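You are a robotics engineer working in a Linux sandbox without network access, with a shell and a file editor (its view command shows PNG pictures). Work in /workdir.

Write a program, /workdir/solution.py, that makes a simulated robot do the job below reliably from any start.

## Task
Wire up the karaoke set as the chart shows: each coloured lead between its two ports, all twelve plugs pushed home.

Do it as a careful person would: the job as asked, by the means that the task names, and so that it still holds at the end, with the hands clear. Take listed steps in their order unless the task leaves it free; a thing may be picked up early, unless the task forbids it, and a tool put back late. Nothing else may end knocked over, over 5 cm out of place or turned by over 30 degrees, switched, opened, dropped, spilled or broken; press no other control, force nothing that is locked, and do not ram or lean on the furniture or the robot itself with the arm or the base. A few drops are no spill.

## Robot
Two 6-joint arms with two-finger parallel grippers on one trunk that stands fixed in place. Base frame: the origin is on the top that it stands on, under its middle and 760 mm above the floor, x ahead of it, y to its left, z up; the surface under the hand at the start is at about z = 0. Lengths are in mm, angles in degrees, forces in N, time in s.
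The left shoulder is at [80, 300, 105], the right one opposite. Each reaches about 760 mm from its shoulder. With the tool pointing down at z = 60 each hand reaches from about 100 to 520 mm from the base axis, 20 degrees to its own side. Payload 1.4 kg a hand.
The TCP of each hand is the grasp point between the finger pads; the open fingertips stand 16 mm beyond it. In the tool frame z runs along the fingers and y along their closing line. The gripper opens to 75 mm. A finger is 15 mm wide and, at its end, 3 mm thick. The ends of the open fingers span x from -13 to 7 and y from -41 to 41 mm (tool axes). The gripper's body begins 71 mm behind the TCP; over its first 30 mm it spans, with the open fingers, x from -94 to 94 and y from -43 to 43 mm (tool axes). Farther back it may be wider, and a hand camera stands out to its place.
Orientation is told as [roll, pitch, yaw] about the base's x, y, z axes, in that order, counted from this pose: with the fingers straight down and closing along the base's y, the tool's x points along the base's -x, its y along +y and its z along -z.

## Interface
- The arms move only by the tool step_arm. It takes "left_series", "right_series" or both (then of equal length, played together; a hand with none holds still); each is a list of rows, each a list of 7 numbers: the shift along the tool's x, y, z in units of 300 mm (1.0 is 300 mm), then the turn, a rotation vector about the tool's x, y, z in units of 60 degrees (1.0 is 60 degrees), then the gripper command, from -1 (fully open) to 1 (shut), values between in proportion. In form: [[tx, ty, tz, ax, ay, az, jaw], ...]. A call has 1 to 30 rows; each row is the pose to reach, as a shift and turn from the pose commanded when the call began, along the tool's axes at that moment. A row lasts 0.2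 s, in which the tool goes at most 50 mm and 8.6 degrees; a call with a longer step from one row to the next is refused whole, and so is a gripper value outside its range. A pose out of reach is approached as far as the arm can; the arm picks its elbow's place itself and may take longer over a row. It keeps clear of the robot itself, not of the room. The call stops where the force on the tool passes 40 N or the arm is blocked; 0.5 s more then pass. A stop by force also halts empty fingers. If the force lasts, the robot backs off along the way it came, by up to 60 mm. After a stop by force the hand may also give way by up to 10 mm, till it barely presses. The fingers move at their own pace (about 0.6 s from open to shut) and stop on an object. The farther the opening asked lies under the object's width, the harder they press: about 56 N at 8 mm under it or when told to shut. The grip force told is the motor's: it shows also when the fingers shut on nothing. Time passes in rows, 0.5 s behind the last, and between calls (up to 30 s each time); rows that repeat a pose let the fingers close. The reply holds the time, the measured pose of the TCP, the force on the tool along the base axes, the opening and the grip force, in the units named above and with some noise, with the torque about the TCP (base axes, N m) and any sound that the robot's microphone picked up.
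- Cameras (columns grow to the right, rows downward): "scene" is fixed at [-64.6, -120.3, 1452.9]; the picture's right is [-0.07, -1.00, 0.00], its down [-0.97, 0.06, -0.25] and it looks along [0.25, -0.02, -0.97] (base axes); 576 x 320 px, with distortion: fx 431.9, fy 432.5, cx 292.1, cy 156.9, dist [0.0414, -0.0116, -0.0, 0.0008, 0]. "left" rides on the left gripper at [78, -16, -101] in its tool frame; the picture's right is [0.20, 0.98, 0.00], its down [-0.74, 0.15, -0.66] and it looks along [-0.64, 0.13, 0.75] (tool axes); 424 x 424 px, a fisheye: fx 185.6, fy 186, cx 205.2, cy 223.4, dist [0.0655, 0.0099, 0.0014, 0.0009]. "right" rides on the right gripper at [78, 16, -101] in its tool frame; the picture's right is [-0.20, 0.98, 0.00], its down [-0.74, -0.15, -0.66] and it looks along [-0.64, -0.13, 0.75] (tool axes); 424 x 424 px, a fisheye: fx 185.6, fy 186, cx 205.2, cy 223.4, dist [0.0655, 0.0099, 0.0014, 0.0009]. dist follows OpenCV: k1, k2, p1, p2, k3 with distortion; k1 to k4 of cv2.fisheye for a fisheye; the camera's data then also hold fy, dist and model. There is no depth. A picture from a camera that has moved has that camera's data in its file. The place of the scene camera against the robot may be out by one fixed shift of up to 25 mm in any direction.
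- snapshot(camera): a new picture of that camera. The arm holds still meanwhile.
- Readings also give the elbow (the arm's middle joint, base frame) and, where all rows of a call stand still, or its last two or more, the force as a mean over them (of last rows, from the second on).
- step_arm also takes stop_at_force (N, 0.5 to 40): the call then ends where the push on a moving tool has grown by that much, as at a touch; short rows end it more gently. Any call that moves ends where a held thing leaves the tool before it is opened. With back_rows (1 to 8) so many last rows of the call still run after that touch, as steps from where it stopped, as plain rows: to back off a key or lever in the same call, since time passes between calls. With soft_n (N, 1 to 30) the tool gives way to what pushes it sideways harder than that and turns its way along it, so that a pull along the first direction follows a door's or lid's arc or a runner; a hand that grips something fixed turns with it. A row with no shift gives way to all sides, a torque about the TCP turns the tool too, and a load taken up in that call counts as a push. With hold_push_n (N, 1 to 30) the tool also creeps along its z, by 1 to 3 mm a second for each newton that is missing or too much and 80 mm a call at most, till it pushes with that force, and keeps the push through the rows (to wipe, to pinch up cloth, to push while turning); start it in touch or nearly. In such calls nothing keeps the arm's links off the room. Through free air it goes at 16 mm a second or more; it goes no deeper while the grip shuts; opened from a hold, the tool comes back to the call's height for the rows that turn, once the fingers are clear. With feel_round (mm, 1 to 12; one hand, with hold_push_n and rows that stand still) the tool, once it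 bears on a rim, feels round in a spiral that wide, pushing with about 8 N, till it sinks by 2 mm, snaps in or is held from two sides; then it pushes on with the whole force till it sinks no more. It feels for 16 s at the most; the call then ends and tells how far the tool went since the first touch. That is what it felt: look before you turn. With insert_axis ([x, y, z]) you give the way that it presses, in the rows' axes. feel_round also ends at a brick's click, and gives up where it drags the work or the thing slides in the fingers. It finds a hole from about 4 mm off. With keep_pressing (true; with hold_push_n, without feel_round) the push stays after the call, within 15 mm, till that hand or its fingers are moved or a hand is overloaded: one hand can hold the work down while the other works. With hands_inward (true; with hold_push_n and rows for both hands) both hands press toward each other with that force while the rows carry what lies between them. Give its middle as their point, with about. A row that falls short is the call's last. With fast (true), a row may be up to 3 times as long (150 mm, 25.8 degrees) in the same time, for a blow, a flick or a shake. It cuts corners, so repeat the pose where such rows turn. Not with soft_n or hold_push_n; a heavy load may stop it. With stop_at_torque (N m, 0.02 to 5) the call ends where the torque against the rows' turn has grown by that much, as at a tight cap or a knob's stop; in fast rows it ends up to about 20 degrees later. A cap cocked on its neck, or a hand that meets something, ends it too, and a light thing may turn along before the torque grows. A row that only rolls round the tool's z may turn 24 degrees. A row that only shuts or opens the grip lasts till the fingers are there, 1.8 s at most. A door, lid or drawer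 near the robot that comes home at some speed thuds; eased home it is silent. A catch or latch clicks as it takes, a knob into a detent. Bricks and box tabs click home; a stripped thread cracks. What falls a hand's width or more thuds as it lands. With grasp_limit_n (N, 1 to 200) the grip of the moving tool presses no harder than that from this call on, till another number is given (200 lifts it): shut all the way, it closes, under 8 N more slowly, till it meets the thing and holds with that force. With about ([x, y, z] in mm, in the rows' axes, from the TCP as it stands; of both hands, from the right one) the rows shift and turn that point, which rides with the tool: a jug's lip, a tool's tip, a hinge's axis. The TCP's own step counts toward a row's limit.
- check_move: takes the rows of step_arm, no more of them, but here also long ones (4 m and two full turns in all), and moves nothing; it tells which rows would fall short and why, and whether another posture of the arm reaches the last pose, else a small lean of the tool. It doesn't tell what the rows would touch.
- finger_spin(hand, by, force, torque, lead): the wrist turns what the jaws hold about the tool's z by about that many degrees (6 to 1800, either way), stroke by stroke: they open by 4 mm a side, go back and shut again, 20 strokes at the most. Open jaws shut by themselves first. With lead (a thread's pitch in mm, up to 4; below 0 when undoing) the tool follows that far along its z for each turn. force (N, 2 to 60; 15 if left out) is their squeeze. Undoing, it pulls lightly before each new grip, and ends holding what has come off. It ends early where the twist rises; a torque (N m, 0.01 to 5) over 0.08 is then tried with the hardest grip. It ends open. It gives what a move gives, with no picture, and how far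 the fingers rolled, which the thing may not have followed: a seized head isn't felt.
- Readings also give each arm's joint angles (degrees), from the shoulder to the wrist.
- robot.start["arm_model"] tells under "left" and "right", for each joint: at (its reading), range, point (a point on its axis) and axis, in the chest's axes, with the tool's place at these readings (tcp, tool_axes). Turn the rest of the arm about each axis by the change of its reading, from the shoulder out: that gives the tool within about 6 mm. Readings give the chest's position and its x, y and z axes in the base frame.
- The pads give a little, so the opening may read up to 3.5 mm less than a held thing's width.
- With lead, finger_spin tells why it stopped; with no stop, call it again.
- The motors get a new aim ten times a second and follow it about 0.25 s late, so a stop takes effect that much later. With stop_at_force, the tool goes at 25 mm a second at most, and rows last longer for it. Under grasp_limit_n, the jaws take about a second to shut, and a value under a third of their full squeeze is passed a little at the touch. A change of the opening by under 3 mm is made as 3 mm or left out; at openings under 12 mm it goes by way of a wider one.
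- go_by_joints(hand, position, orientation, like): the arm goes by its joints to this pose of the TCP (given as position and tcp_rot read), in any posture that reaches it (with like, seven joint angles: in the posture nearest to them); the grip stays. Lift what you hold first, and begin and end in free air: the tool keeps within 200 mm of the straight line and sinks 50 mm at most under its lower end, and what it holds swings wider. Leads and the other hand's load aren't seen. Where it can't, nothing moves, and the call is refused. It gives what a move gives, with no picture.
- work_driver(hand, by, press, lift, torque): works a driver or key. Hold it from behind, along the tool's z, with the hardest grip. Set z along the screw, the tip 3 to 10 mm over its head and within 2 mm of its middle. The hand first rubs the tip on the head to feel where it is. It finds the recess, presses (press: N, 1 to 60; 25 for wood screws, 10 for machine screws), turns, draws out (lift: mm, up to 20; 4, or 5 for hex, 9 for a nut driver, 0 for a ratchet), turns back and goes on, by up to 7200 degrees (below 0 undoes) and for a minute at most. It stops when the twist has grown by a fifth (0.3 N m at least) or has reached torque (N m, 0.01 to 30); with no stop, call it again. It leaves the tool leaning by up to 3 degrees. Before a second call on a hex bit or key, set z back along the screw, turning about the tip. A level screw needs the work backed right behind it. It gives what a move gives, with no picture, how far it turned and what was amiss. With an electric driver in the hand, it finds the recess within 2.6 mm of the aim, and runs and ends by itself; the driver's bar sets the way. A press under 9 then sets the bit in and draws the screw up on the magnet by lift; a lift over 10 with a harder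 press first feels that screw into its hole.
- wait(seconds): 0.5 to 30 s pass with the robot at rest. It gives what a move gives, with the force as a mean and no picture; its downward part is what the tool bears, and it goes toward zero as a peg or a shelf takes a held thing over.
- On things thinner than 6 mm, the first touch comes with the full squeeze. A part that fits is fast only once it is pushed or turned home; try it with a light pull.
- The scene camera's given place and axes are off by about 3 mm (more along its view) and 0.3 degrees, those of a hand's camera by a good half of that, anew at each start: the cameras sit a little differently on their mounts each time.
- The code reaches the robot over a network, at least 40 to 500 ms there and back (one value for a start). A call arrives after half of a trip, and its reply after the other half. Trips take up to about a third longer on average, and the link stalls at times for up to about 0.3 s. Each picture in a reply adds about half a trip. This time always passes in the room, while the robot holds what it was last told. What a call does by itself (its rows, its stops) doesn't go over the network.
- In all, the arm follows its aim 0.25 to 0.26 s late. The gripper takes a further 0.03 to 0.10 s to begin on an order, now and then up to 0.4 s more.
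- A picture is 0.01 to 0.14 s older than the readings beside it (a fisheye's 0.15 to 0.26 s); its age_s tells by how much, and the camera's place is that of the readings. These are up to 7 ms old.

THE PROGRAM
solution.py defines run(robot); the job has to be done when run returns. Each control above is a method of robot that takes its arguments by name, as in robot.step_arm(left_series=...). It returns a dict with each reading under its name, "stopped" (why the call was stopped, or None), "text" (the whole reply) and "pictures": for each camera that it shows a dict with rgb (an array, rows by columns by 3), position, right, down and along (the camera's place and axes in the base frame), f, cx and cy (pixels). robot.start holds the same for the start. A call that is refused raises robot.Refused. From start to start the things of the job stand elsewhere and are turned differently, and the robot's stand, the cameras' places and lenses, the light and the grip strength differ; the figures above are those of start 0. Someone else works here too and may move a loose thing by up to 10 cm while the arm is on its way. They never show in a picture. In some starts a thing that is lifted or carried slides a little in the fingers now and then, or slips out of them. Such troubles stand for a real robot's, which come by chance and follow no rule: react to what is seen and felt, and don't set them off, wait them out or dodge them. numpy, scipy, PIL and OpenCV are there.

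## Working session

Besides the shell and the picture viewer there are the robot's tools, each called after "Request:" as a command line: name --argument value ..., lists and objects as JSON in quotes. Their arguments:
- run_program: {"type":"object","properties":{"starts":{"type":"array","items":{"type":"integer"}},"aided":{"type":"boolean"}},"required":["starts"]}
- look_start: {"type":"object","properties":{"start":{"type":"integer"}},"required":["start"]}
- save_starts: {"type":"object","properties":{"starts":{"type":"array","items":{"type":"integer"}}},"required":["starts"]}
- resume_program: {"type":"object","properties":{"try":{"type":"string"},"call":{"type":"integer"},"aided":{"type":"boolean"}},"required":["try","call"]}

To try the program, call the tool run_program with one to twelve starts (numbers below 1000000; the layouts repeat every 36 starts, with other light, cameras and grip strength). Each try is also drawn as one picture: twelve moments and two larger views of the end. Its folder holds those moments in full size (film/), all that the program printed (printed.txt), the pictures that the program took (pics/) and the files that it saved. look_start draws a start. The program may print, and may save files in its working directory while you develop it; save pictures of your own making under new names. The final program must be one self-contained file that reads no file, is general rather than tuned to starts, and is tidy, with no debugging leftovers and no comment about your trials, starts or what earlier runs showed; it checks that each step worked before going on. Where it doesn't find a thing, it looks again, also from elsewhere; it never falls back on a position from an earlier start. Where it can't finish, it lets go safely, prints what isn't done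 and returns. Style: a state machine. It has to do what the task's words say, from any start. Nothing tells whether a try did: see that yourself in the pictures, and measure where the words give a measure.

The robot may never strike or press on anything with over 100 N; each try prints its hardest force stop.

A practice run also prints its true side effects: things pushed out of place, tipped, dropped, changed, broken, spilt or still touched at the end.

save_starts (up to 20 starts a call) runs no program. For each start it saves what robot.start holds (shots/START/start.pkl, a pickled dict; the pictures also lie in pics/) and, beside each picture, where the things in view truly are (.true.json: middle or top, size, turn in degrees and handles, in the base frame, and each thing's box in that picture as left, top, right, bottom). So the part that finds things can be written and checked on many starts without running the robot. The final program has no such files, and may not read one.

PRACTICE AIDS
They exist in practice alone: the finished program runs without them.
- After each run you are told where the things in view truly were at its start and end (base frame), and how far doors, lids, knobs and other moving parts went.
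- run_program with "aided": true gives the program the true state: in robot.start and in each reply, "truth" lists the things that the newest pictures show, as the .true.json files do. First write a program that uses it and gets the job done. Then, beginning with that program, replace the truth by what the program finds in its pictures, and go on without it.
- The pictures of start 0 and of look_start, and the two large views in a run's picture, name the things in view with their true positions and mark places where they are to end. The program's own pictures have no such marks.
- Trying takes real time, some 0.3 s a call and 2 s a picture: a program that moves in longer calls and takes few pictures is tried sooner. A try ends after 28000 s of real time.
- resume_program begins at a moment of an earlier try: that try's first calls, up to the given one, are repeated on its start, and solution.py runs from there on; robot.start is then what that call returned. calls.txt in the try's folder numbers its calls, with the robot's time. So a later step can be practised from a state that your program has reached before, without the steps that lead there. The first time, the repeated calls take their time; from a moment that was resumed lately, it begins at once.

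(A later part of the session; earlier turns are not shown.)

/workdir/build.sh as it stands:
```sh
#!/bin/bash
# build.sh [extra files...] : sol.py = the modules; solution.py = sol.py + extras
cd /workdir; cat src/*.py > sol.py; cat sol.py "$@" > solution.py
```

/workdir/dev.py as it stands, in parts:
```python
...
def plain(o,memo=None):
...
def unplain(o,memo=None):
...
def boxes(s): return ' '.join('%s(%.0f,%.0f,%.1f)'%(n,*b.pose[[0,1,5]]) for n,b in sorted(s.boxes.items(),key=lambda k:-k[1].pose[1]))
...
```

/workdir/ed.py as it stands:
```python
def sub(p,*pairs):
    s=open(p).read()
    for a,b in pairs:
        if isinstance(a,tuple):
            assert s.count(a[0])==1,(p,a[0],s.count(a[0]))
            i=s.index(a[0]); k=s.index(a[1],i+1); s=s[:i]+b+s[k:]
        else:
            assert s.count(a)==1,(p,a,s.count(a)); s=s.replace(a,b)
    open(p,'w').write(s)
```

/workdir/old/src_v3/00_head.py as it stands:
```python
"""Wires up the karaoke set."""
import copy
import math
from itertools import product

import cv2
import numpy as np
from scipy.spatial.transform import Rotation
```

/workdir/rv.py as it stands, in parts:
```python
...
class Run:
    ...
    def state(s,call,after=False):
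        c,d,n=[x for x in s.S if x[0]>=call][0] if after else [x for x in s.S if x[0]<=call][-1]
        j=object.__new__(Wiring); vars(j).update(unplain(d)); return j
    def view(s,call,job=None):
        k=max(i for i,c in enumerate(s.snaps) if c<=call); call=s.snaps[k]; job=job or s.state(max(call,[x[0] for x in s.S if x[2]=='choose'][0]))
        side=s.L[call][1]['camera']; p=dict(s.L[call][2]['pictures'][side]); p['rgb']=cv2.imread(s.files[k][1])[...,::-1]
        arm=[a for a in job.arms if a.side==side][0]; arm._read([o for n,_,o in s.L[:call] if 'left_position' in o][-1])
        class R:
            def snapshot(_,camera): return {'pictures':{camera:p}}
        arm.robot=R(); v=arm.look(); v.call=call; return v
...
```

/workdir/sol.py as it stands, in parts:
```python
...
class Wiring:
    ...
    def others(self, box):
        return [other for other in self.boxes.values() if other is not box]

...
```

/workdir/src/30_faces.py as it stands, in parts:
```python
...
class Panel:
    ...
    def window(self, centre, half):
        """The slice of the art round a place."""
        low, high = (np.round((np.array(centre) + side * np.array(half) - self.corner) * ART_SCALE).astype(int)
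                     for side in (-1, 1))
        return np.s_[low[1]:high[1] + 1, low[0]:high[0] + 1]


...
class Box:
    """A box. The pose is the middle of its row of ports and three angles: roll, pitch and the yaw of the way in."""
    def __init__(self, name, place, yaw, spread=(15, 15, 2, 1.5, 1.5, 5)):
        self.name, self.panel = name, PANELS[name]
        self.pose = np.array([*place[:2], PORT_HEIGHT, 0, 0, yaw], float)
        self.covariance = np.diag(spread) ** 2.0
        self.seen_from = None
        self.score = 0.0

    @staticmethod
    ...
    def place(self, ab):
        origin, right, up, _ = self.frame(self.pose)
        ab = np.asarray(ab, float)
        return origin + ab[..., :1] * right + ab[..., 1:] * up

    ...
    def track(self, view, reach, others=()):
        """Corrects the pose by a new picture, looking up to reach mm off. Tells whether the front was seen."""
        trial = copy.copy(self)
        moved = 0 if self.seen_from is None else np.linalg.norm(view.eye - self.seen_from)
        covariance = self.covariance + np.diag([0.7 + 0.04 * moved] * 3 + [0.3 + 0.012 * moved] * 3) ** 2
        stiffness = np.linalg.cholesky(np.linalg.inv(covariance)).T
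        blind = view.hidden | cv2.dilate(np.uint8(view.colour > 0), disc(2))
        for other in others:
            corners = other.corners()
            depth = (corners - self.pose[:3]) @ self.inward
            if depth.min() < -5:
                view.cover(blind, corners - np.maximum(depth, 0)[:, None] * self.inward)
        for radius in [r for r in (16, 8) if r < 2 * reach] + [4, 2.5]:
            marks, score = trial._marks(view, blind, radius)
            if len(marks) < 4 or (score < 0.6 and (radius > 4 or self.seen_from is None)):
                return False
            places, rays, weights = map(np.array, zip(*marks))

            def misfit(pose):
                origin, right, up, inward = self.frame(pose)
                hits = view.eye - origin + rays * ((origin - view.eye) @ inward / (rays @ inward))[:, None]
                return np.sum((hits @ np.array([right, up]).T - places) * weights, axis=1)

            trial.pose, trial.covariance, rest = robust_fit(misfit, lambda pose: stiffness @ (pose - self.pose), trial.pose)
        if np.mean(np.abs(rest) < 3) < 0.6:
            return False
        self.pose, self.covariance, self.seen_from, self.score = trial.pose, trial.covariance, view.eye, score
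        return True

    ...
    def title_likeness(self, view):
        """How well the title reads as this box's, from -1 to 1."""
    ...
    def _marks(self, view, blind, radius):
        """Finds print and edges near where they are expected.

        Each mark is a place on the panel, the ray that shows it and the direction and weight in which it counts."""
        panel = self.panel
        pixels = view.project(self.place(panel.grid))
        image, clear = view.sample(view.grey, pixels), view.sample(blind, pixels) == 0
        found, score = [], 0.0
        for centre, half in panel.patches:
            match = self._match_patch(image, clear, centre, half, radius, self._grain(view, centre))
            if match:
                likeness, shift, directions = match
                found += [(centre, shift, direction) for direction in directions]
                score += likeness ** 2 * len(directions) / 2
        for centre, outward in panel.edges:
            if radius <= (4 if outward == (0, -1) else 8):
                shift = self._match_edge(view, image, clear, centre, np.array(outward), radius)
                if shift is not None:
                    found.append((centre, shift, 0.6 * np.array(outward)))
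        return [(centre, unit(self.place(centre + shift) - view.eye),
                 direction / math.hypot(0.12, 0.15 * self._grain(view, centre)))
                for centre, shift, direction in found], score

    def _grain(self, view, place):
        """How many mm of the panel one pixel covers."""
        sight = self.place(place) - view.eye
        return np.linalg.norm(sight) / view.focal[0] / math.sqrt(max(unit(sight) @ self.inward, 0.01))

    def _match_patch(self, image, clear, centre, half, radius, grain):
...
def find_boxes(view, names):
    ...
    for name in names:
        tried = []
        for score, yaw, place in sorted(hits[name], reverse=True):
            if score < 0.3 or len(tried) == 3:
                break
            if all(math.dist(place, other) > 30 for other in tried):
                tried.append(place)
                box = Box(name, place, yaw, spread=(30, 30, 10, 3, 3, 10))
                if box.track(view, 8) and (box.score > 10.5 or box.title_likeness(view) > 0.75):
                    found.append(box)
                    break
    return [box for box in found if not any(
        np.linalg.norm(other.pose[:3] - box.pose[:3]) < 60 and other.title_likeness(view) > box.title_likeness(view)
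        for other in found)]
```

View /workdir/v/a.png

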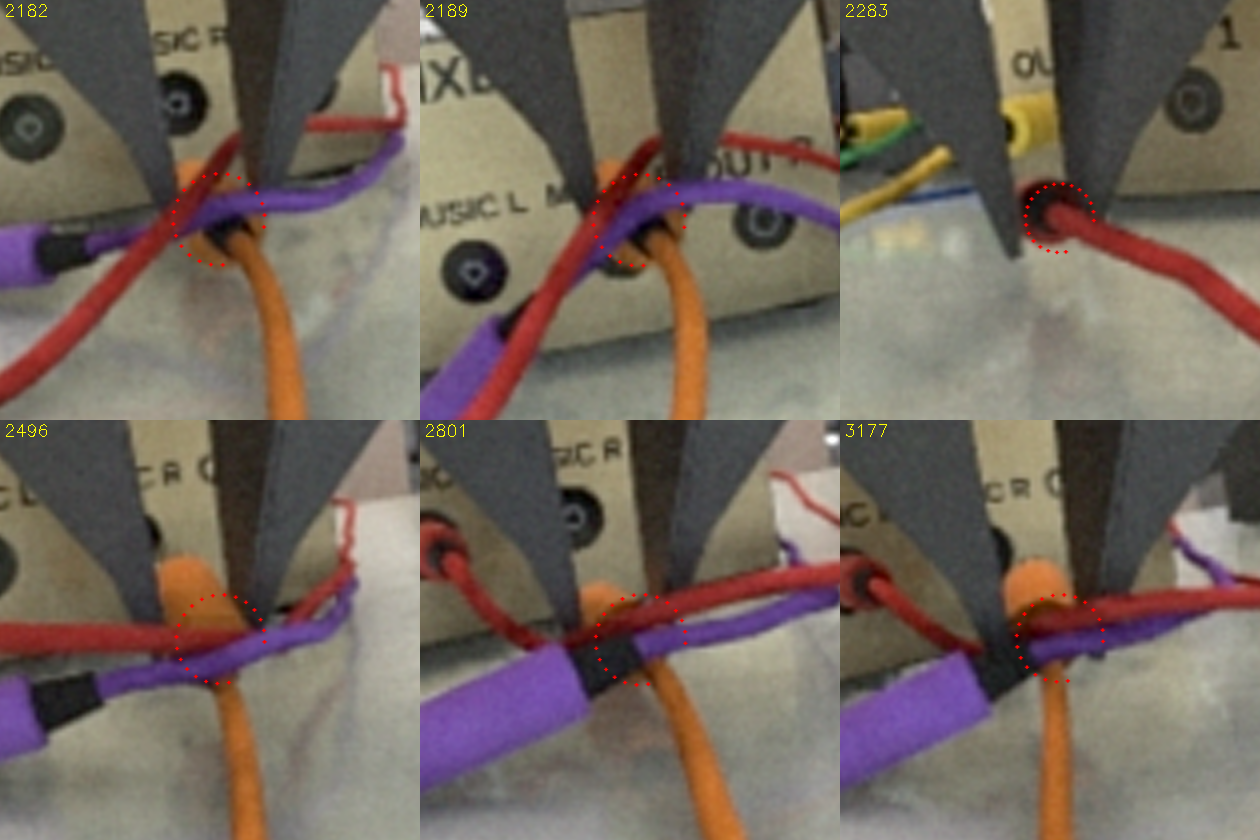

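```bash
cd /workdir && cat > e3.py <<'E'
from ed import sub
F='src/30_faces.py'
sub(F,
("        self.score = 0.0\n","        self.share = 0.0  # how much of the print in plain view was found in the last picture\n"),
("            marks, score = trial._marks(view, blind, radius)\n","            marks, score, share = trial._marks(view, blind, radius)\n"),
("self.pose, self.covariance, self.seen_from, self.score = trial.pose, trial.covariance, view.eye, score","self.pose, self.covariance, self.seen_from, self.share = trial.pose, trial.covariance, view.eye, share"),
('''        found, score = [], 0.0
        for centre, half in panel.patches:
            match = self._match_patch(image, clear, centre, half, radius, self._grain(view, centre))
''','''        found, score, plain = [], 0.0, []
        for centre, half in panel.patches:
            grain = self._grain(view, centre)
            match = self._match_patch(image, clear, centre, half, radius, grain)
            if grain < 2.5 and clear[panel.window(centre, half)].mean() > 0.8:
                plain.append(bool(match) and np.linalg.norm(match[1]) < 1.5)
'''),
("for centre, shift, direction in found], score\n","for centre, shift, direction in found], score, sum(plain) / (len(plain) + 1)\n"),
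("box.score > 10.5","box.share > 0.8"),
)
E
python e3.py && ./build.sh dev.py && cat > t24.py <<'E'
from rv import *
import sys,time
for name in sys.argv[1:]:
    R=Run(name); print(name)
    for (c,d,n),(e,_,_) in zip(R.S,R.S[1:]):
        if n not in('verify','carry','make_room') or c>1400: continue
        calls=[k for k in R.snaps if c<k<=e]
        if not calls: continue
        j=R.state(c) ; j=object.__new__(Wiring); vars(j).update(unplain(d)); j2=R.state(e,after=True)
        b=j2.boxes[j.socket.box.name]; k=calls[0]; v=R.view(k,j); out=[]
        sp={'MIXER':40,'MICS':60,'MUSIC':60}.get(b.name)
        for sh in ((0,-sp,sp) if sp else (0,)):
            t=Box(b.name,b.place([sh,0]),b.yaw); ok=t.track(v,8,j.others(j.socket.box))
            out.append('%.2f/%.2f'%(t.share,t.title_likeness(v)) if ok else '-')
        print('%s:%s%s %s'%(k,n[0],b.name[:3],' '.join(out)),end=' | ')
    print()
E
time python t24.py 036_start10 038_start18 038_start29
```

```text
036_start10
38:mMUS - - - | 66:mMUS - - - | 103:cMIX 0.94/0.00 0.47/0.00 0.47/0.11 | 126:vMIX 0.95/0.86 0.55/0.00 0.43/-0.01 | 192:cMIX 0.92/0.00 0.33/0.09 0.33/0.00 | 216:vMIX 0.95/0.95 0.48/0.07 0.33/-0.15 | 232:cMIX 0.94/0.93 0.42/0.00 0.37/-0.15 | 257:vMIX 0.95/0.90 0.45/0.09 0.42/0.00 | 273:cMIX 0.94/0.88 0.41/0.05 0.47/-0.01 | 295:vMIX 0.94/0.00 0.45/0.05 0.47/0.00 | 334:cMIX 0.89/0.00 0.27/0.00 0.22/0.00 | 358:vMIX 0.95/0.92 0.39/-0.01 0.44/-0.06 | 374:cMIX 0.94/0.91 0.35/-0.08 0.33/-0.01 | 398:vMIX 0.93/0.00 0.35/0.00 0.41/-0.11 | 445:cMUS - - - | 474:vMUS 0.83/0.94 - - | 495:cMIC 0.86/0.95 0.50/-0.03 0.40/0.37 | 518:vMIC 0.80/0.95 0.14/0.07 - | 536:cMUS 0.86/0.94 - 0.25/0.13 | 560:vMUS 0.83/0.95 - - | 578:cMIC 0.83/0.97 0.33/-0.06 0.17/-0.01 | 601:vMIC 0.75/0.95 - - | 619:cRIG 0.78/0.00 | 642:vRIG 0.71/0.00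 | 661:cLEF 0.62/0.00 | 683:vLEF 0.40/0.00 | 689:vMIX 0.94/0.89 0.35/0.07 0.35/-0.12 | 695:vMIC 0.75/0.96 - - | 701:vMIX 0.93/0.00 0.38/0.12 0.35/-0.12 | 705:vMUS 0.83/0.95 - - | 709:vMIX 0.94/0.94 0.33/0.09 0.31/0.00 | 713:vRIG 0.83/0.00 | 
038_start18
78:cMIX 0.93/0.00 0.46/0.00 0.35/0.07 | 110:vMIX 0.95/0.88 0.40/0.00 0.35/0.00 | 241:cMIX 0.94/0.89 0.42/0.00 0.40/-0.10 | 263:vMIX 0.95/0.93 0.32/0.06 0.42/-0.04 | 279:cMIX 0.94/0.86 0.33/0.04 0.29/-0.02 | 307:vMIX 0.95/0.00 0.35/0.01 0.33/0.00 | 323:cMIX 0.95/0.93 0.29/0.08 0.32/-0.07 | 351:vMIX 0.95/0.90 0.38/0.09 0.33/-0.12 | 391:cMIX 0.89/0.00 0.27/0.00 0.20/0.00 | 417:vMIX 0.95/0.91 0.33/-0.02 0.33/-0.03 | 433:cMIX 0.94/0.91 0.40/-0.09 0.44/0.03 | 461:vMIX 0.93/0.00 0.19/0.10 0.24/-0.16 | 477:cMUS 0.83/0.69 - - | 499:vMUS 0.86/0.94 - 0.12/-0.18 | 520:cMIC 0.75/0.79 0.17/-0.10 0.29/0.01 | 550:vMIC 0.80/0.94 0.29/-0.06 - | 568:cMUS 0.86/0.93 - 0.14/-0.09 | 594:vMUS 0.80/0.93 - - | 612:cMIC 0.83/0.96 0.33/-0.09 - | 638:vMIC 0.80/0.95 - - | 656:cRIG 0.78/0.00 | 688:vRIG 0.88/0.00 | 740:cLEF 0.00/0.00 | 766:vLEF 0.83/0.00 | 772:vMIX 0.94/0.91 0.29/0.08 0.24/-0.11 | 778:vMIC 0.80/0.96 - - | 784:vMIX 0.93/0.00 0.25/0.02 0.19/-0.14 | 788:vMUS 0.83/0.92 - 0.00/-0.08 | 792:vMIX 0.94/0.92 0.32/0.05 0.24/-0.07 | 796:vRIG 0.80/0.00 | 
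038_start29
38:mMIC 0.80/0.96 0.29/-0.11 0.67/0.01 | 58:mMIC 0.80/0.00 0.29/-0.30 0.67/-0.24 | 70:mMUS 0.67/0.91 - - | 90:mMUS 0.60/0.00 - - | 110:mMUS 0.67/0.00 - - | 130:mMUS 0.86/0.00 0.14/0.06 - | 146:cMIX 0.43/0.00 0.14/0.00 0.94/0.00 | 172:vMIX 0.43/-0.06 0.15/0.00 0.96/0.92 | 276:cMIX 0.33/-0.02 0.18/0.07 0.94/0.00 | 400:cMIX 0.42/0.00 0.14/0.00 0.91/0.00 | 438:vMIX 0.48/-0.05 0.15/-0.05 0.95/0.92 | 635:cMIX 0.47/0.11 0.20/0.08 0.95/0.93 | 798:mMIC 0.83/0.96 0.50/0.00 0.50/0.10 | 818:mMIC 0.83/0.96 0.50/0.31 0.50/0.08 | 1050:cMIX 0.50/0.00 0.33/0.00 0.93/0.85 | 1079:vMIX 0.44/0.00 0.11/0.02 0.95/0.00 | 1093:vMIX 0.44/0.00 0.11/0.04 0.95/0.00 | 1107:vMIX 0.44/0.05 0.12/-0.02 0.95/0.00 | 1121:vMIX 0.44/0.00 0.11/0.00 0.95/0.00 | 1135:vMIX 0.44/0.00 0.16/0.06 0.95/0.00 | 1226:cMUS 0.80/0.68 - 0.12/0.01 | 1250:vMUS 0.83/0.91 - - | 1341:cMUS 0.86/0.95 - 0.00/0.02 | 1368:vMUS 0.83/0.95 - - | 1384:vMUS 0.80/0.96 - - | 
real	0m32.755s
user	0m31.836s
sys	0m1.558s
```

```bash
cd /workdir && wc -l src/*.py && cat src/00_head.py src/10_geometry.py src/20_view.py
```

```text
    9 src/00_head.py
   68 src/10_geometry.py
   92 src/20_view.py
  323 src/30_faces.py
  261 src/40_plugs.py
  209 src/50_arm.py
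  133 src/60_room.py
  607 src/70_job.py
 1702 total
"""Wires up the karaoke set."""
import copy
import math
from itertools import islice, product

import cv2
import numpy as np
from scipy.spatial.transform import Rotation

# ---------------------------------------------------------------- geometry

UP = np.array([0.0, 0.0, 1.0])
TOOL_DOWN = np.diag([-1.0, 1.0, -1.0])


def unit(vector):
    return vector / np.linalg.norm(vector, axis=-1, keepdims=True)


def turn(degrees):
    """The rotation matrix of a rotation vector."""
    return Rotation.from_rotvec(np.array(degrees, float), degrees=True).as_matrix()


def turn_of(matrix):
    """The rotation vector of a rotation matrix."""
    return Rotation.from_matrix(matrix).as_rotvec(degrees=True)


def tool_axes(tilt, yaw):
    """Axes of a tool that faces along yaw, its fingers swung forward by tilt."""
    return turn([0, 0, yaw]) @ turn([0, -tilt, 0]) @ TOOL_DOWN


def heading(yaw):
    return np.array([math.cos(math.radians(yaw)), math.sin(math.radians(yaw)), 0.0])


def yaw_of(vector):
    return math.degrees(math.atan2(vector[1], vector[0]))


def between(corners, count=5):
    """The corners of a convex body together with points on all lines between them."""
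    corners = np.array(corners, float)
    share = np.linspace(0, 1, count)[:, None, None, None]
    return (corners[:, None] * share + corners[None] * (1 - share)).reshape(-1, 3)


def disc(radius):
    return cv2.getStructuringElement(cv2.MORPH_ELLIPSE, (2 * radius + 1, 2 * radius + 1))


def peak_offset(before, top, after):
    """Where a parabola through three samples peaks, counted from the middle one."""
    return (before - after) / min(2 * (before - 2 * top + after), -1e-9)


def robust_fit(misfit, prior, start):
    """Minimises |misfit(x)|^2 + |prior(x)|^2, discounting outliers among the misfits.

    Returns x, its covariance and the misfits that remain."""
    x = np.array(start, float)
    steps = 1e-3 * np.eye(len(x))
    for scale in (12, 6, 3, 2, 2, 2):
        def stacked(at):
            return np.concatenate([misfit(at), prior(at)])

        rest, values = misfit(x), stacked(x)
        weight = np.ones(len(values))
        weight[:len(rest)] = 1 / (1 + (rest / scale) ** 2)
        slope = np.array([stacked(x + step) - values for step in steps]).T / 1e-3
        covariance = np.linalg.inv(slope.T @ (weight[:, None] * slope))
        x -= covariance @ slope.T @ (weight * values)
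    return x, covariance, misfit(x)


# ---------------------------------------------------------------- pictures

TABLE_TONE = np.array([140.0, 143.0, 128.0])
HUES = {"red": 3, "orange": 24, "yellow": 46, "green": 127, "blue": 220, "purple": 275}
LEAST_SATURATION = {"red": 0.45, "orange": 0.5, "yellow": 0.5, "green": 0.28, "blue": 0.38, "purple": 0.22}
COLOURS = list(HUES)
FINGER_PARTS = [
    [(5, 0, 17.5), (5, 3, 17.5), (-7, 0, 16), (-7, 3, 16), (4, 0, -7), (4, 9, -7), (-24, 0, -7), (-24, 4, -7)],
    [(4, 0, -7), (4, 9, -7), (-24, 0, -7), (-24, 4, -7), (5, 3, -52), (5, 25, -52), (-45, 0, -34),
     (-45, 8, -34), (5, 26, -68), (-60, 0, -45)],
]


class View:
    """A hand camera's picture, placed where the arm's readings say that it was taken."""

    def __init__(self, picture, position, axes, opening):
        self.tool_position, self.tool_axes = position, axes
        self.eye = np.array(picture["position"], float)
        left, _, right = np.linalg.svd(np.array([picture[name] for name in ("right", "down", "along")], float).T)
        self.axes = left @ right
        self.focal = np.array([picture["f"], picture["fy"]])
        self.centre = np.array([picture["cx"], picture["cy"]])
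        self.lens = np.poly1d([*picture["dist"][::-1], 1.0])
        rgb = np.asarray(picture["rgb"], np.float32)
        pixels = np.dstack(np.meshgrid(np.arange(rgb.shape[1]), np.arange(rgb.shape[0])))
        self.hidden = self._gripper_mask(pixels, opening)
        self.rgb = self._balanced(rgb, pixels)
        self.grey = self.rgb.mean(axis=2)
        self.colour = self._colour_labels()

    def shift(self, position, axes):
        """Places the picture anew, given a better pose of the tool."""
        swing = axes @ self.tool_axes.T
        self.eye, self.axes = position + swing @ (self.eye - self.tool_position), swing @ self.axes
        self.tool_position, self.tool_axes = position, axes

    def project(self, points):
        seen = (np.asarray(points, float) - self.eye) @ self.axes
        aside = np.hypot(seen[..., 0], seen[..., 1]) + 1e-9
        angle = np.arctan2(aside, seen[..., 2])
        return seen[..., :2] * (angle * self.lens(angle ** 2) / aside)[..., None] * self.focal + self.centre

    def ray(self, pixels):
        flat = (np.asarray(pixels, float) - self.centre) / self.focal
        radius = np.hypot(flat[..., 0], flat[..., 1]) + 1e-9
        angles = np.linspace(0, 1.8, 2000)
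        angle = np.interp(radius, angles * self.lens(angles ** 2), angles)
        seen = np.concatenate([flat * (np.sin(angle) / radius)[..., None], np.cos(angle)[..., None]], axis=-1)
        return seen @ self.axes.T

    @staticmethod
    def sample(image, pixels):
        smooth = image.dtype == np.float32
        return cv2.remap(image, pixels.astype(np.float32), None, cv2.INTER_CUBIC if smooth else cv2.INTER_NEAREST,
                         borderMode=cv2.BORDER_REPLICATE)

    def cover(self, mask, corners):
        """Paints the outline of a convex body into mask."""
        outline = cv2.convexHull(np.int32(np.round(self.project(between(corners)) * 8)))
        cv2.fillConvexPoly(mask, outline, 1, cv2.LINE_8, 3)

    def _gripper_mask(self, pixels, opening):
        """Marks the pixels that show the hand itself or lie outside the lens's circle."""
        mask = np.uint8(np.linalg.norm(pixels - self.centre, axis=2) > 1.21 * self.focal[0])
        mask[[0, -1]] = mask[:, [0, -1]] = 1
        half = max(38, opening / 2 + 20)
        parts = [(np.array(part) + [0, opening / 2, 0]) * [1, side, 1] for part in FINGER_PARTS for side in (1, -1)]
        parts.append(list(product((2, -94), (half, -half), (-65, -85))))
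        parts.append(list(product((-14, -74), (32, -32), (-80, -220))))
        for part in parts:
            self.cover(mask, self.tool_position + np.array(part) @ self.tool_axes.T)
        return cv2.dilate(mask, disc(2))

    def _balanced(self, rgb, pixels):
        """Takes out the camera's brightness and colour cast, going by the table top."""
        thinned = np.s_[::4, ::4]
        table = (self.ray(pixels[thinned])[..., 2] < -0.6) & (self.hidden[thinned] == 0)
        tones = rgb[thinned][table]
        tones = tones[tones.sum(axis=1) > 0.6 * np.percentile(tones.sum(axis=1), 70)]
        return rgb * np.float32(TABLE_TONE / np.maximum(np.median(tones, axis=0), 1))

    def _colour_labels(self):
        """Per pixel, 1 + the index of the lead colour that it shows, or 0."""
        hue, saturation, value = cv2.split(cv2.cvtColor(cv2.GaussianBlur(self.rgb, (0, 0), 0.6), cv2.COLOR_RGB2HSV))
        off = np.abs((hue[..., None] - np.float32(list(HUES.values())) + 180) % 360 - 180)
        nearest = off.argmin(axis=2)
        needed = np.array([LEAST_SATURATION[colour] for colour in COLOURS])[nearest]
        vivid = (saturation > needed) & (saturation * value > 18) & (off.min(axis=2) < 30)
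        return np.uint8(np.where(vivid, nearest + 1, 0))
```

```bash
cd /workdir && cat src/30_faces.py
```

```text
# ---------------------------------------------------------------- the boxes

# Capitals as pen strokes, 69 high: the width of each and its lines as x, y, x, y, ...
GLYPHS = {
    " ": (28, []),
    "1": (56, [[11, 52, 30, 65, 30, 5], [12, 5, 47, 5]]),
    "2": (56, [[10, 54, 18, 64, 37, 64, 44, 55, 42, 43, 10, 12, 10, 5, 46, 5]]),
    "A": (72, [[9, 0, 33, 69, 39, 69, 63, 0], [20, 23, 52, 23]]),
    "B": (72, [[46, 36, 61, 28, 61, 13, 48, 6, 14, 6, 14, 63, 46, 63, 57, 57, 57, 44, 46, 36, 14, 36]]),
    "C": (72, [[60, 52, 51, 62, 30, 64, 15, 54, 11, 35, 15, 15, 30, 5, 51, 6, 62, 18]]),
    "E": (67, [[58, 6, 14, 6, 14, 63, 56, 63], [14, 35, 53, 35]]),
    "F": (61, [[14, 0, 14, 63, 52, 63], [14, 32, 51, 32]]),
    "G": (78, [[62, 53, 53, 63, 30, 64, 15, 54, 11, 35, 15, 15, 30, 5, 52, 5, 66, 13, 66, 31, 45, 31]]),
    "H": (72, [[14, 0, 14, 69], [58, 0, 58, 69], [14, 35, 58, 35]]),
    "I": (28, [[14, 0, 14, 69]]),
    "L": (61, [[14, 69, 14, 6, 53, 6]]),
    "M": (83, [[13, 0, 13, 69, 19, 69, 42, 2, 64, 69, 70, 69, 70, 0]]),
    "N": (72, [[13, 0, 13, 69, 17, 69, 55, 0, 59, 0, 59, 69]]),
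    "O": (78, [[48, 64, 30, 64, 15, 54, 11, 35, 15, 15, 30, 5, 48, 5, 63, 15, 67, 35, 63, 54, 48, 64]]),
    "R": (72, [[14, 0, 14, 63, 48, 63, 60, 56, 60, 40, 48, 32, 14, 32], [42, 32, 62, 0]]),
    "S": (67, [[54, 54, 46, 64, 22, 64, 13, 55, 15, 43, 52, 28, 56, 16, 46, 5, 20, 5, 10, 16]]),
    "T": (61, [[7, 63, 54, 63], [30, 63, 30, 0]]),
    "U": (72, [[13, 69, 13, 20, 22, 6, 48, 6, 58, 20, 58, 69]]),
    "X": (67, [[9, 0, 57, 69], [58, 0, 10, 69]]),
}
PORT_HEIGHT = 30.0
ART_SCALE = 2
ART_MARGIN = 20


def lettering(text):
    """The text in white on black, capitals 69 pixels high, the first row at the foot."""
    image = np.zeros((70, sum(GLYPHS[letter][0] for letter in text)), np.uint8)
    left = 0
    for letter in text:
        width, strokes = GLYPHS[letter]
        cv2.polylines(image, [np.int32(stroke).reshape(-1, 2) + [left, 0] for stroke in strokes], False, 255, 13)
        left += width
    return np.float32(image) / 255


class Panel:
    """What the front of a box looks like, in mm: a to the right and b up from the middle of its row of ports."""

    def __init__(self, half_width, foot, top, depth, ports, words, tones, cone=None):
        self.half_width, self.foot, self.top, self.depth = half_width, foot, top, depth
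        self.ports, self.tones = {label: a for label, (a, _) in ports.items()}, tones
        self.corner = np.array([-round(half_width), round(foot)]) - ART_MARGIN
        size = (np.array([round(half_width), round(top)]) + ART_MARGIN - self.corner) * ART_SCALE + 1
        self.grid = np.dstack(np.meshgrid(*map(np.arange, size))) / ART_SCALE + self.corner
        self.art = np.ones(size[::-1], np.float32)
        self.patches, self.edges = [], []
        for a, bore in ports.values():
            self._paint_disc((a, 0), 9, tones["socket"])
            self._paint_disc((a, 0), bore + 1.4, tones["ring"])
            self._paint_disc((a, 0), bore, tones["socket"] * 0.7)
            self.patches.append(((a, 0), (11, 11)))
        self.title = [self._paint_word(*word) for word in words][0]
        for a in np.linspace(12 - half_width, half_width - 12, round(half_width / 10)):
            self.edges += [((a, foot), (0, -1)), ((a, top), (0, 1))]
        for b in np.linspace(foot + 12, top - 12, round((top - foot) / 20)):
            self.edges += [((-half_width, b), (-1, 0)), ((half_width, b), (1, 0))]
        if cone:
            b, radius = cone
            self._paint_disc((0, b), radius, tones["cone"])
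            for angle in np.radians(np.arange(0, 360, 30)):
                self.patches.append(((radius * math.cos(angle), b + radius * math.sin(angle)), (7, 7)))

    def _paint_disc(self, centre, radius, tone):
        inside = (radius - np.linalg.norm(self.grid - centre, axis=2)) * ART_SCALE + 0.5
        self.art += np.float32(np.clip(inside, 0, 1) * (tone - self.art))

    def _paint_word(self, text, a, b, height):
        image, scale = np.pad(lettering(text), 20), 69 / height
        place = (self.grid - (a, b)) * scale + (np.array(image.shape[::-1]) - 1) / 2
        ink = cv2.remap(cv2.GaussianBlur(image, (0, 0), 0.2 * scale), np.float32(place), None, cv2.INTER_LINEAR)
        self.art += ink * (self.tones["ink"] - self.art)
        width = (image.shape[1] - 40) / scale
        count = math.ceil(width / 24)
        for piece in range(count):
            self.patches.append(((a + width * ((piece + 0.5) / count - 0.5), b), (width / count / 2 + 2, height / 2 + 2)))
        return self.window((a, b), (max(width / 2 + 3, 24), height / 2 + 2))

    def window(self, centre, half):
        """The slice of the art round a place."""
        low, high = (np.round((np.array(centre) + side * np.array(half) - self.corner) * ART_SCALE).astype(int)
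                     for side in (-1, 1))
        return np.s_[low[1]:high[1] + 1, low[0]:high[0] + 1]


LARGE_BORE, SMALL_BORE = 3.3, 1.8
LIGHT_PANEL = {"ink": 0.2, "socket": 0.15, "ring": 0.55}
GREY_PANEL = {"ink": 2.7, "socket": 0.45, "ring": 1.15}
DARK_PANEL = {"ink": 3.5, "socket": 0.7, "ring": 1.6, "cone": 0.6}


def source_panel(title, labels, bore):
    words = [(title, -0.25, 32.2, 10.55), (labels[0], -30.25, 17, 9), (labels[1], 29.75, 17, 9)]
    return Panel(74.3, -24.5, 44.4, 130, {labels[0]: (-30, bore), labels[1]: (30, bore)}, words, GREY_PANEL)


def speaker_panel(title):
    words = [(title, -0.25, 131.7, 10.6), ("IN", -0.25, 17, 8.8)]
    return Panel(54.2, -24.6, 144.6, 120, {"IN": (0, LARGE_BORE)}, words, DARK_PANEL, cone=(75, 44.5))


def mixer_panel():
    ports = {"OUT L": (-100, LARGE_BORE), "MIC 1": (-60, LARGE_BORE), "MIC 2": (-20, LARGE_BORE),
             "MUSIC L": (20, SMALL_BORE), "MUSIC R": (60, SMALL_BORE), "OUT R": (100, LARGE_BORE)}
    heights = {"OUT": 8.0, "MIC": 8.55, "MUSIC": 5.8}
    words = [(label, a - 0.25, 16.8, heights[label.split()[0]]) for label, (a, _) in ports.items()]
    return Panel(123.5, -23.5, 63.5, 110, ports, [("ECHO MIXER", -0.25, 51.7, 10.5)] + words, LIGHT_PANEL)


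PANELS = {"MIXER": mixer_panel(), "LEFT": speaker_panel("LEFT"), "RIGHT": speaker_panel("RIGHT"),
          "MICS": source_panel("MICS", "AB", LARGE_BORE), "MUSIC": source_panel("MUSIC", "LR", SMALL_BORE)}


class Box:
    """A box. The pose is the middle of its row of ports and three angles: roll, pitch and the yaw of the way in."""

    def __init__(self, name, place, yaw, spread=(15, 15, 2, 1.5, 1.5, 5)):
        self.name, self.panel = name, PANELS[name]
        self.pose = np.array([*place[:2], PORT_HEIGHT, 0, 0, yaw], float)
        self.covariance = np.diag(spread) ** 2.0
        self.seen_from = None
        self.share = 0.0  # how much of the print in plain view was found in the last picture

    @staticmethod
    def frame(pose):
        """The front's origin and its axes to the right, up and inward."""
        inward, left, up = Rotation.from_euler("xyz", pose[3:], degrees=True).as_matrix().T
        return pose[:3], -left, up, inward

    @property
    def yaw(self):
        return self.pose[5]

    @property
    def inward(self):
        return self.frame(self.pose)[3]

    def place(self, ab):
        origin, right, up, _ = self.frame(self.pose)
        ab = np.asarray(ab, float)
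        return origin + ab[..., :1] * right + ab[..., 1:] * up

    def port(self, label):
        return self.place([self.panel.ports[label], 0])

    def corners(self):
        panel = self.panel
        front = self.place(list(product((-panel.half_width, panel.half_width), (panel.foot, panel.top))))
        return np.vstack([front, front + panel.depth * self.inward])

    def track(self, view, reach, others=()):
        """Corrects the pose by a new picture, looking up to reach mm off. Tells whether the front was seen."""
        trial = copy.copy(self)
        moved = 0 if self.seen_from is None else np.linalg.norm(view.eye - self.seen_from)
        covariance = self.covariance + np.diag([0.7 + 0.04 * moved] * 3 + [0.3 + 0.012 * moved] * 3) ** 2
        stiffness = np.linalg.cholesky(np.linalg.inv(covariance)).T
        blind = view.hidden | cv2.dilate(np.uint8(view.colour > 0), disc(2))
        for other in others:
            corners = other.corners()
            depth = (corners - self.pose[:3]) @ self.inward
            if depth.min() < -5:
                view.cover(blind, corners - np.maximum(depth, 0)[:, None] * self.inward)
        for radius in [r for r in (16, 8) if r < 2 * reach] + [4, 2.5]:
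            marks, score, share = trial._marks(view, blind, radius)
            if len(marks) < 4 or (score < 0.6 and (radius > 4 or self.seen_from is None)):
                return False
            places, rays, weights = map(np.array, zip(*marks))

            def misfit(pose):
                origin, right, up, inward = self.frame(pose)
                hits = view.eye - origin + rays * ((origin - view.eye) @ inward / (rays @ inward))[:, None]
                return np.sum((hits @ np.array([right, up]).T - places) * weights, axis=1)

            trial.pose, trial.covariance, rest = robust_fit(misfit, lambda pose: stiffness @ (pose - self.pose), trial.pose)
        if np.mean(np.abs(rest) < 3) < 0.6:
            return False
        self.pose, self.covariance, self.seen_from, self.share = trial.pose, trial.covariance, view.eye, share
        return True

    def is_in_plain_view(self, view):
        sight = self.pose[:3] - view.eye
        hidden = view.sample(view.hidden, view.project(self.place(self.panel.grid[::20, ::20])))
        return np.linalg.norm(sight) < 330 and unit(sight) @ self.inward > 0.6 and hidden.mean() < 0.3

    def title_likeness(self, view):
        """How well the title reads as this box's, from -1 to 1."""
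        panel = self.panel
        places = panel.grid[panel.title]
        pixels = view.project(self.place(places))
        clear = view.sample(view.hidden, pixels) == 0
        if clear.mean() < 0.7:
            return 0.0
        art = cv2.GaussianBlur(panel.art, (0, 0), 0.7 * self._grain(view, places.mean(axis=(0, 1))) * ART_SCALE)[panel.title]
        image = view.sample(view.grey, pixels)
        parts = [part / (cv2.blur(part, (41, 81)) + 1e-3) for part in (art, image)]
        return np.corrcoef(*[(part - part.mean(axis=1, keepdims=True))[clear] for part in parts])[0, 1]

    def _marks(self, view, blind, radius):
        """Finds print and edges near where they are expected.

        Each mark is a place on the panel, the ray that shows it and the direction and weight in which it counts."""
        panel = self.panel
        pixels = view.project(self.place(panel.grid))
        image, clear = view.sample(view.grey, pixels), view.sample(blind, pixels) == 0
        found, score, plain = [], 0.0, []
        for centre, half in panel.patches:
            grain = self._grain(view, centre)
            match = self._match_patch(image, clear, centre, half, radius, grain)
            if grain < 2.5 and clear[panel.window(centre, half)].mean() > 0.8:
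                plain.append(bool(match) and np.linalg.norm(match[1]) < 1.5)
            if match:
                likeness, shift, directions = match
                found += [(centre, shift, direction) for direction in directions]
                score += likeness ** 2 * len(directions) / 2
        for centre, outward in panel.edges:
            if radius <= (4 if outward == (0, -1) else 8):
                shift = self._match_edge(view, image, clear, centre, np.array(outward), radius)
                if shift is not None:
                    found.append((centre, shift, 0.6 * np.array(outward)))
        return [(centre, unit(self.place(centre + shift) - view.eye),
                 direction / math.hypot(0.12, 0.15 * self._grain(view, centre)))
                for centre, shift, direction in found], score, sum(plain) / (len(plain) + 1)

    def _grain(self, view, place):
        """How many mm of the panel one pixel covers."""
        sight = self.place(place) - view.eye
        return np.linalg.norm(sight) / view.focal[0] / math.sqrt(max(unit(sight) @ self.inward, 0.01))

    def _match_patch(self, image, clear, centre, half, radius, grain):
        panel = self.panel
        window, margin = panel.window(centre, half), round(radius * ART_SCALE)
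        around = tuple(slice(part.start - margin, part.stop + margin) for part in window)
        if grain > 3.2 or clear[window].mean() < 0.25:
            return None
        art = cv2.GaussianBlur(panel.art[around], (0, 0), 0.7 * grain * ART_SCALE)
        middle = np.s_[margin:-margin, margin:-margin]
        if radius > 4:
            scores = cv2.matchTemplate(image[around], art[middle], cv2.TM_CCOEFF_NORMED)
        else:
            scores = cv2.matchTemplate(art, image[window], cv2.TM_CCOEFF_NORMED, mask=np.uint8(clear[window]))[::-1, ::-1]
        scores = np.where(np.abs(scores) <= 1, scores, 0)
        steps = np.arange(-margin, margin + 1) / margin
        row, column = np.unravel_index(np.argmax(scores - 0.05 * np.add.outer(steps ** 2, steps ** 2)), scores.shape)
        if not (0 < row < 2 * margin and 0 < column < 2 * margin) or scores[row, column] < 0.7:
            return None
        near = scores[row - 1:row + 2, column - 1:column + 2]
        slope = np.array([near[1, 2] - near[1, 0], near[2, 1] - near[0, 1]]) / 2
        twist = (near[0, 0] + near[2, 2] - near[0, 2] - near[2, 0]) / 4
        bend = -np.array([[near[1, 0] + near[1, 2] - 2 * near[1, 1], twist], [twist, near[0, 1] + near[2, 1] - 2 * near[1, 1]]])
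        sharpness, axes = np.linalg.eigh(bend)
        firm = [(value, axis) for value, axis in zip(sharpness, axes.T) if value > max(0.15 * sharpness[1], 1e-4)]
        fine = sum(axis * np.clip(slope @ axis / value, -1, 1) for value, axis in firm)
        trust = math.sqrt(clear[window].mean()) * min(1.0, 0.35 / math.sqrt(1.001 - near[1, 1] ** 2))
        return near[1, 1], (np.array([column, row]) - margin + fine) / ART_SCALE, [trust * axis for _, axis in firm]

    def _match_edge(self, view, image, clear, centre, outward, radius):
        _, right, up, inward = self.frame(self.pose)
        sight, grain = view.eye - self.place(centre), self._grain(view, centre)
        wall = self.panel.depth * (sight @ (outward[0] * right + outward[1] * up)) / (self.panel.depth - sight @ inward)
        window = self.panel.window(centre, np.where(outward == 0, 7, radius + 1.5))
        if grain > 3.2 or not clear[window].all() or 0 < wall < radius + 3:
            return None
        profile = image[window].mean(axis=abs(outward[1]))[::outward.sum()]
        step = np.gradient(cv2.GaussianBlur(profile[None], (0, 0), 1.0)[0]) * ART_SCALE * grain
        step = -step if self.panel.tones["ink"] < 1 else np.abs(step)
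        best = 2 + int(np.argmax(step[2:-2]))
        rivals = step[np.abs(np.arange(len(step)) - best) > 2.5 * grain * ART_SCALE]
        if best in (2, len(step) - 3) or step[best] < 5 or rivals.max(initial=0) > 0.6 * step[best]:
            return None
        return self.panel.grid[window].mean(axis=(0, 1)) - centre + outward * (
            best + peak_offset(*step[best - 1:best + 2]) - (len(step) - 1) / 2) / ART_SCALE


def fine_detail(image):
    """What is left of a picture of 2 mm a pixel without its grain and its shading."""
    return cv2.GaussianBlur(image, (0, 0), 1.3) - cv2.GaussianBlur(image, (0, 0), 4)


def find_boxes(view, names):
    """Searches a picture for the fronts of boxes that stand on the table and face the robot."""
    patterns, hits = {}, {name: [] for name in names}
    for name in names:
        panel = PANELS[name]
        half = np.array([panel.half_width, (panel.top - panel.foot) / 2]) - 5
        window = panel.window((0, (panel.top + panel.foot) / 2), half)
        thinned = np.s_[::2 * ART_SCALE, ::2 * ART_SCALE]
        patterns[name] = (fine_detail(cv2.blur(panel.art, (3, 3))[window][thinned]), panel.grid[window][0, 0])
    a, b = np.meshgrid(np.arange(-320, 321, 2.0), np.arange(-42, 165, 2.0))
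    shade = np.log(view.grey.clip(0) + 25)
    blind = view.hidden | cv2.dilate(np.uint8(view.colour > 0), disc(1))
    for yaw, distance in product(range(-24, 25, 8), np.geomspace(150, 400, 26)):
        plane = Box(names[0], view.eye + distance * heading(yaw), yaw)
        coarse = view.project(plane.place(np.dstack([a, b])[::4, ::4]))
        pixels = view.sample(np.float32(coarse), np.dstack([a - a[0, 0], b - b[0, 0]]) / 8)
        detail = fine_detail(view.sample(shade, pixels)) * (cv2.dilate(view.sample(blind, pixels), disc(4)) == 0)
        for name, (pattern, corner) in patterns.items():
            strip = detail[:len(pattern) + 22]
            power = cv2.matchTemplate(strip ** 2, np.ones_like(pattern), cv2.TM_CCORR) + 2e-4 * pattern.size
            scores = cv2.matchTemplate(strip, pattern, cv2.TM_CCORR) / np.sqrt(power * np.sum(pattern ** 2))
            row, column = np.unravel_index(scores.argmax(), scores.shape)
            hits[name].append((scores.max(), yaw, list(plane.place([a[row, column], b[row, column]] - corner)[:2])))
    found = []
    for name in names:
        tried = []
        for score, yaw, place in sorted(hits[name], reverse=True):
            if score < 0.3 or len(tried) == 3:
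                break
            if all(math.dist(place, other) > 30 for other in tried):
                tried.append(place)
                box = Box(name, place, yaw, spread=(30, 30, 10, 3, 3, 10))
                if box.track(view, 8) and (box.share > 0.8 or box.title_likeness(view) > 0.75):
                    found.append(box)
                    break
    return [box for box in found if not any(
        np.linalg.norm(other.pose[:3] - box.pose[:3]) < 60 and other.title_likeness(view) > box.title_likeness(view)
        for other in found)]
```

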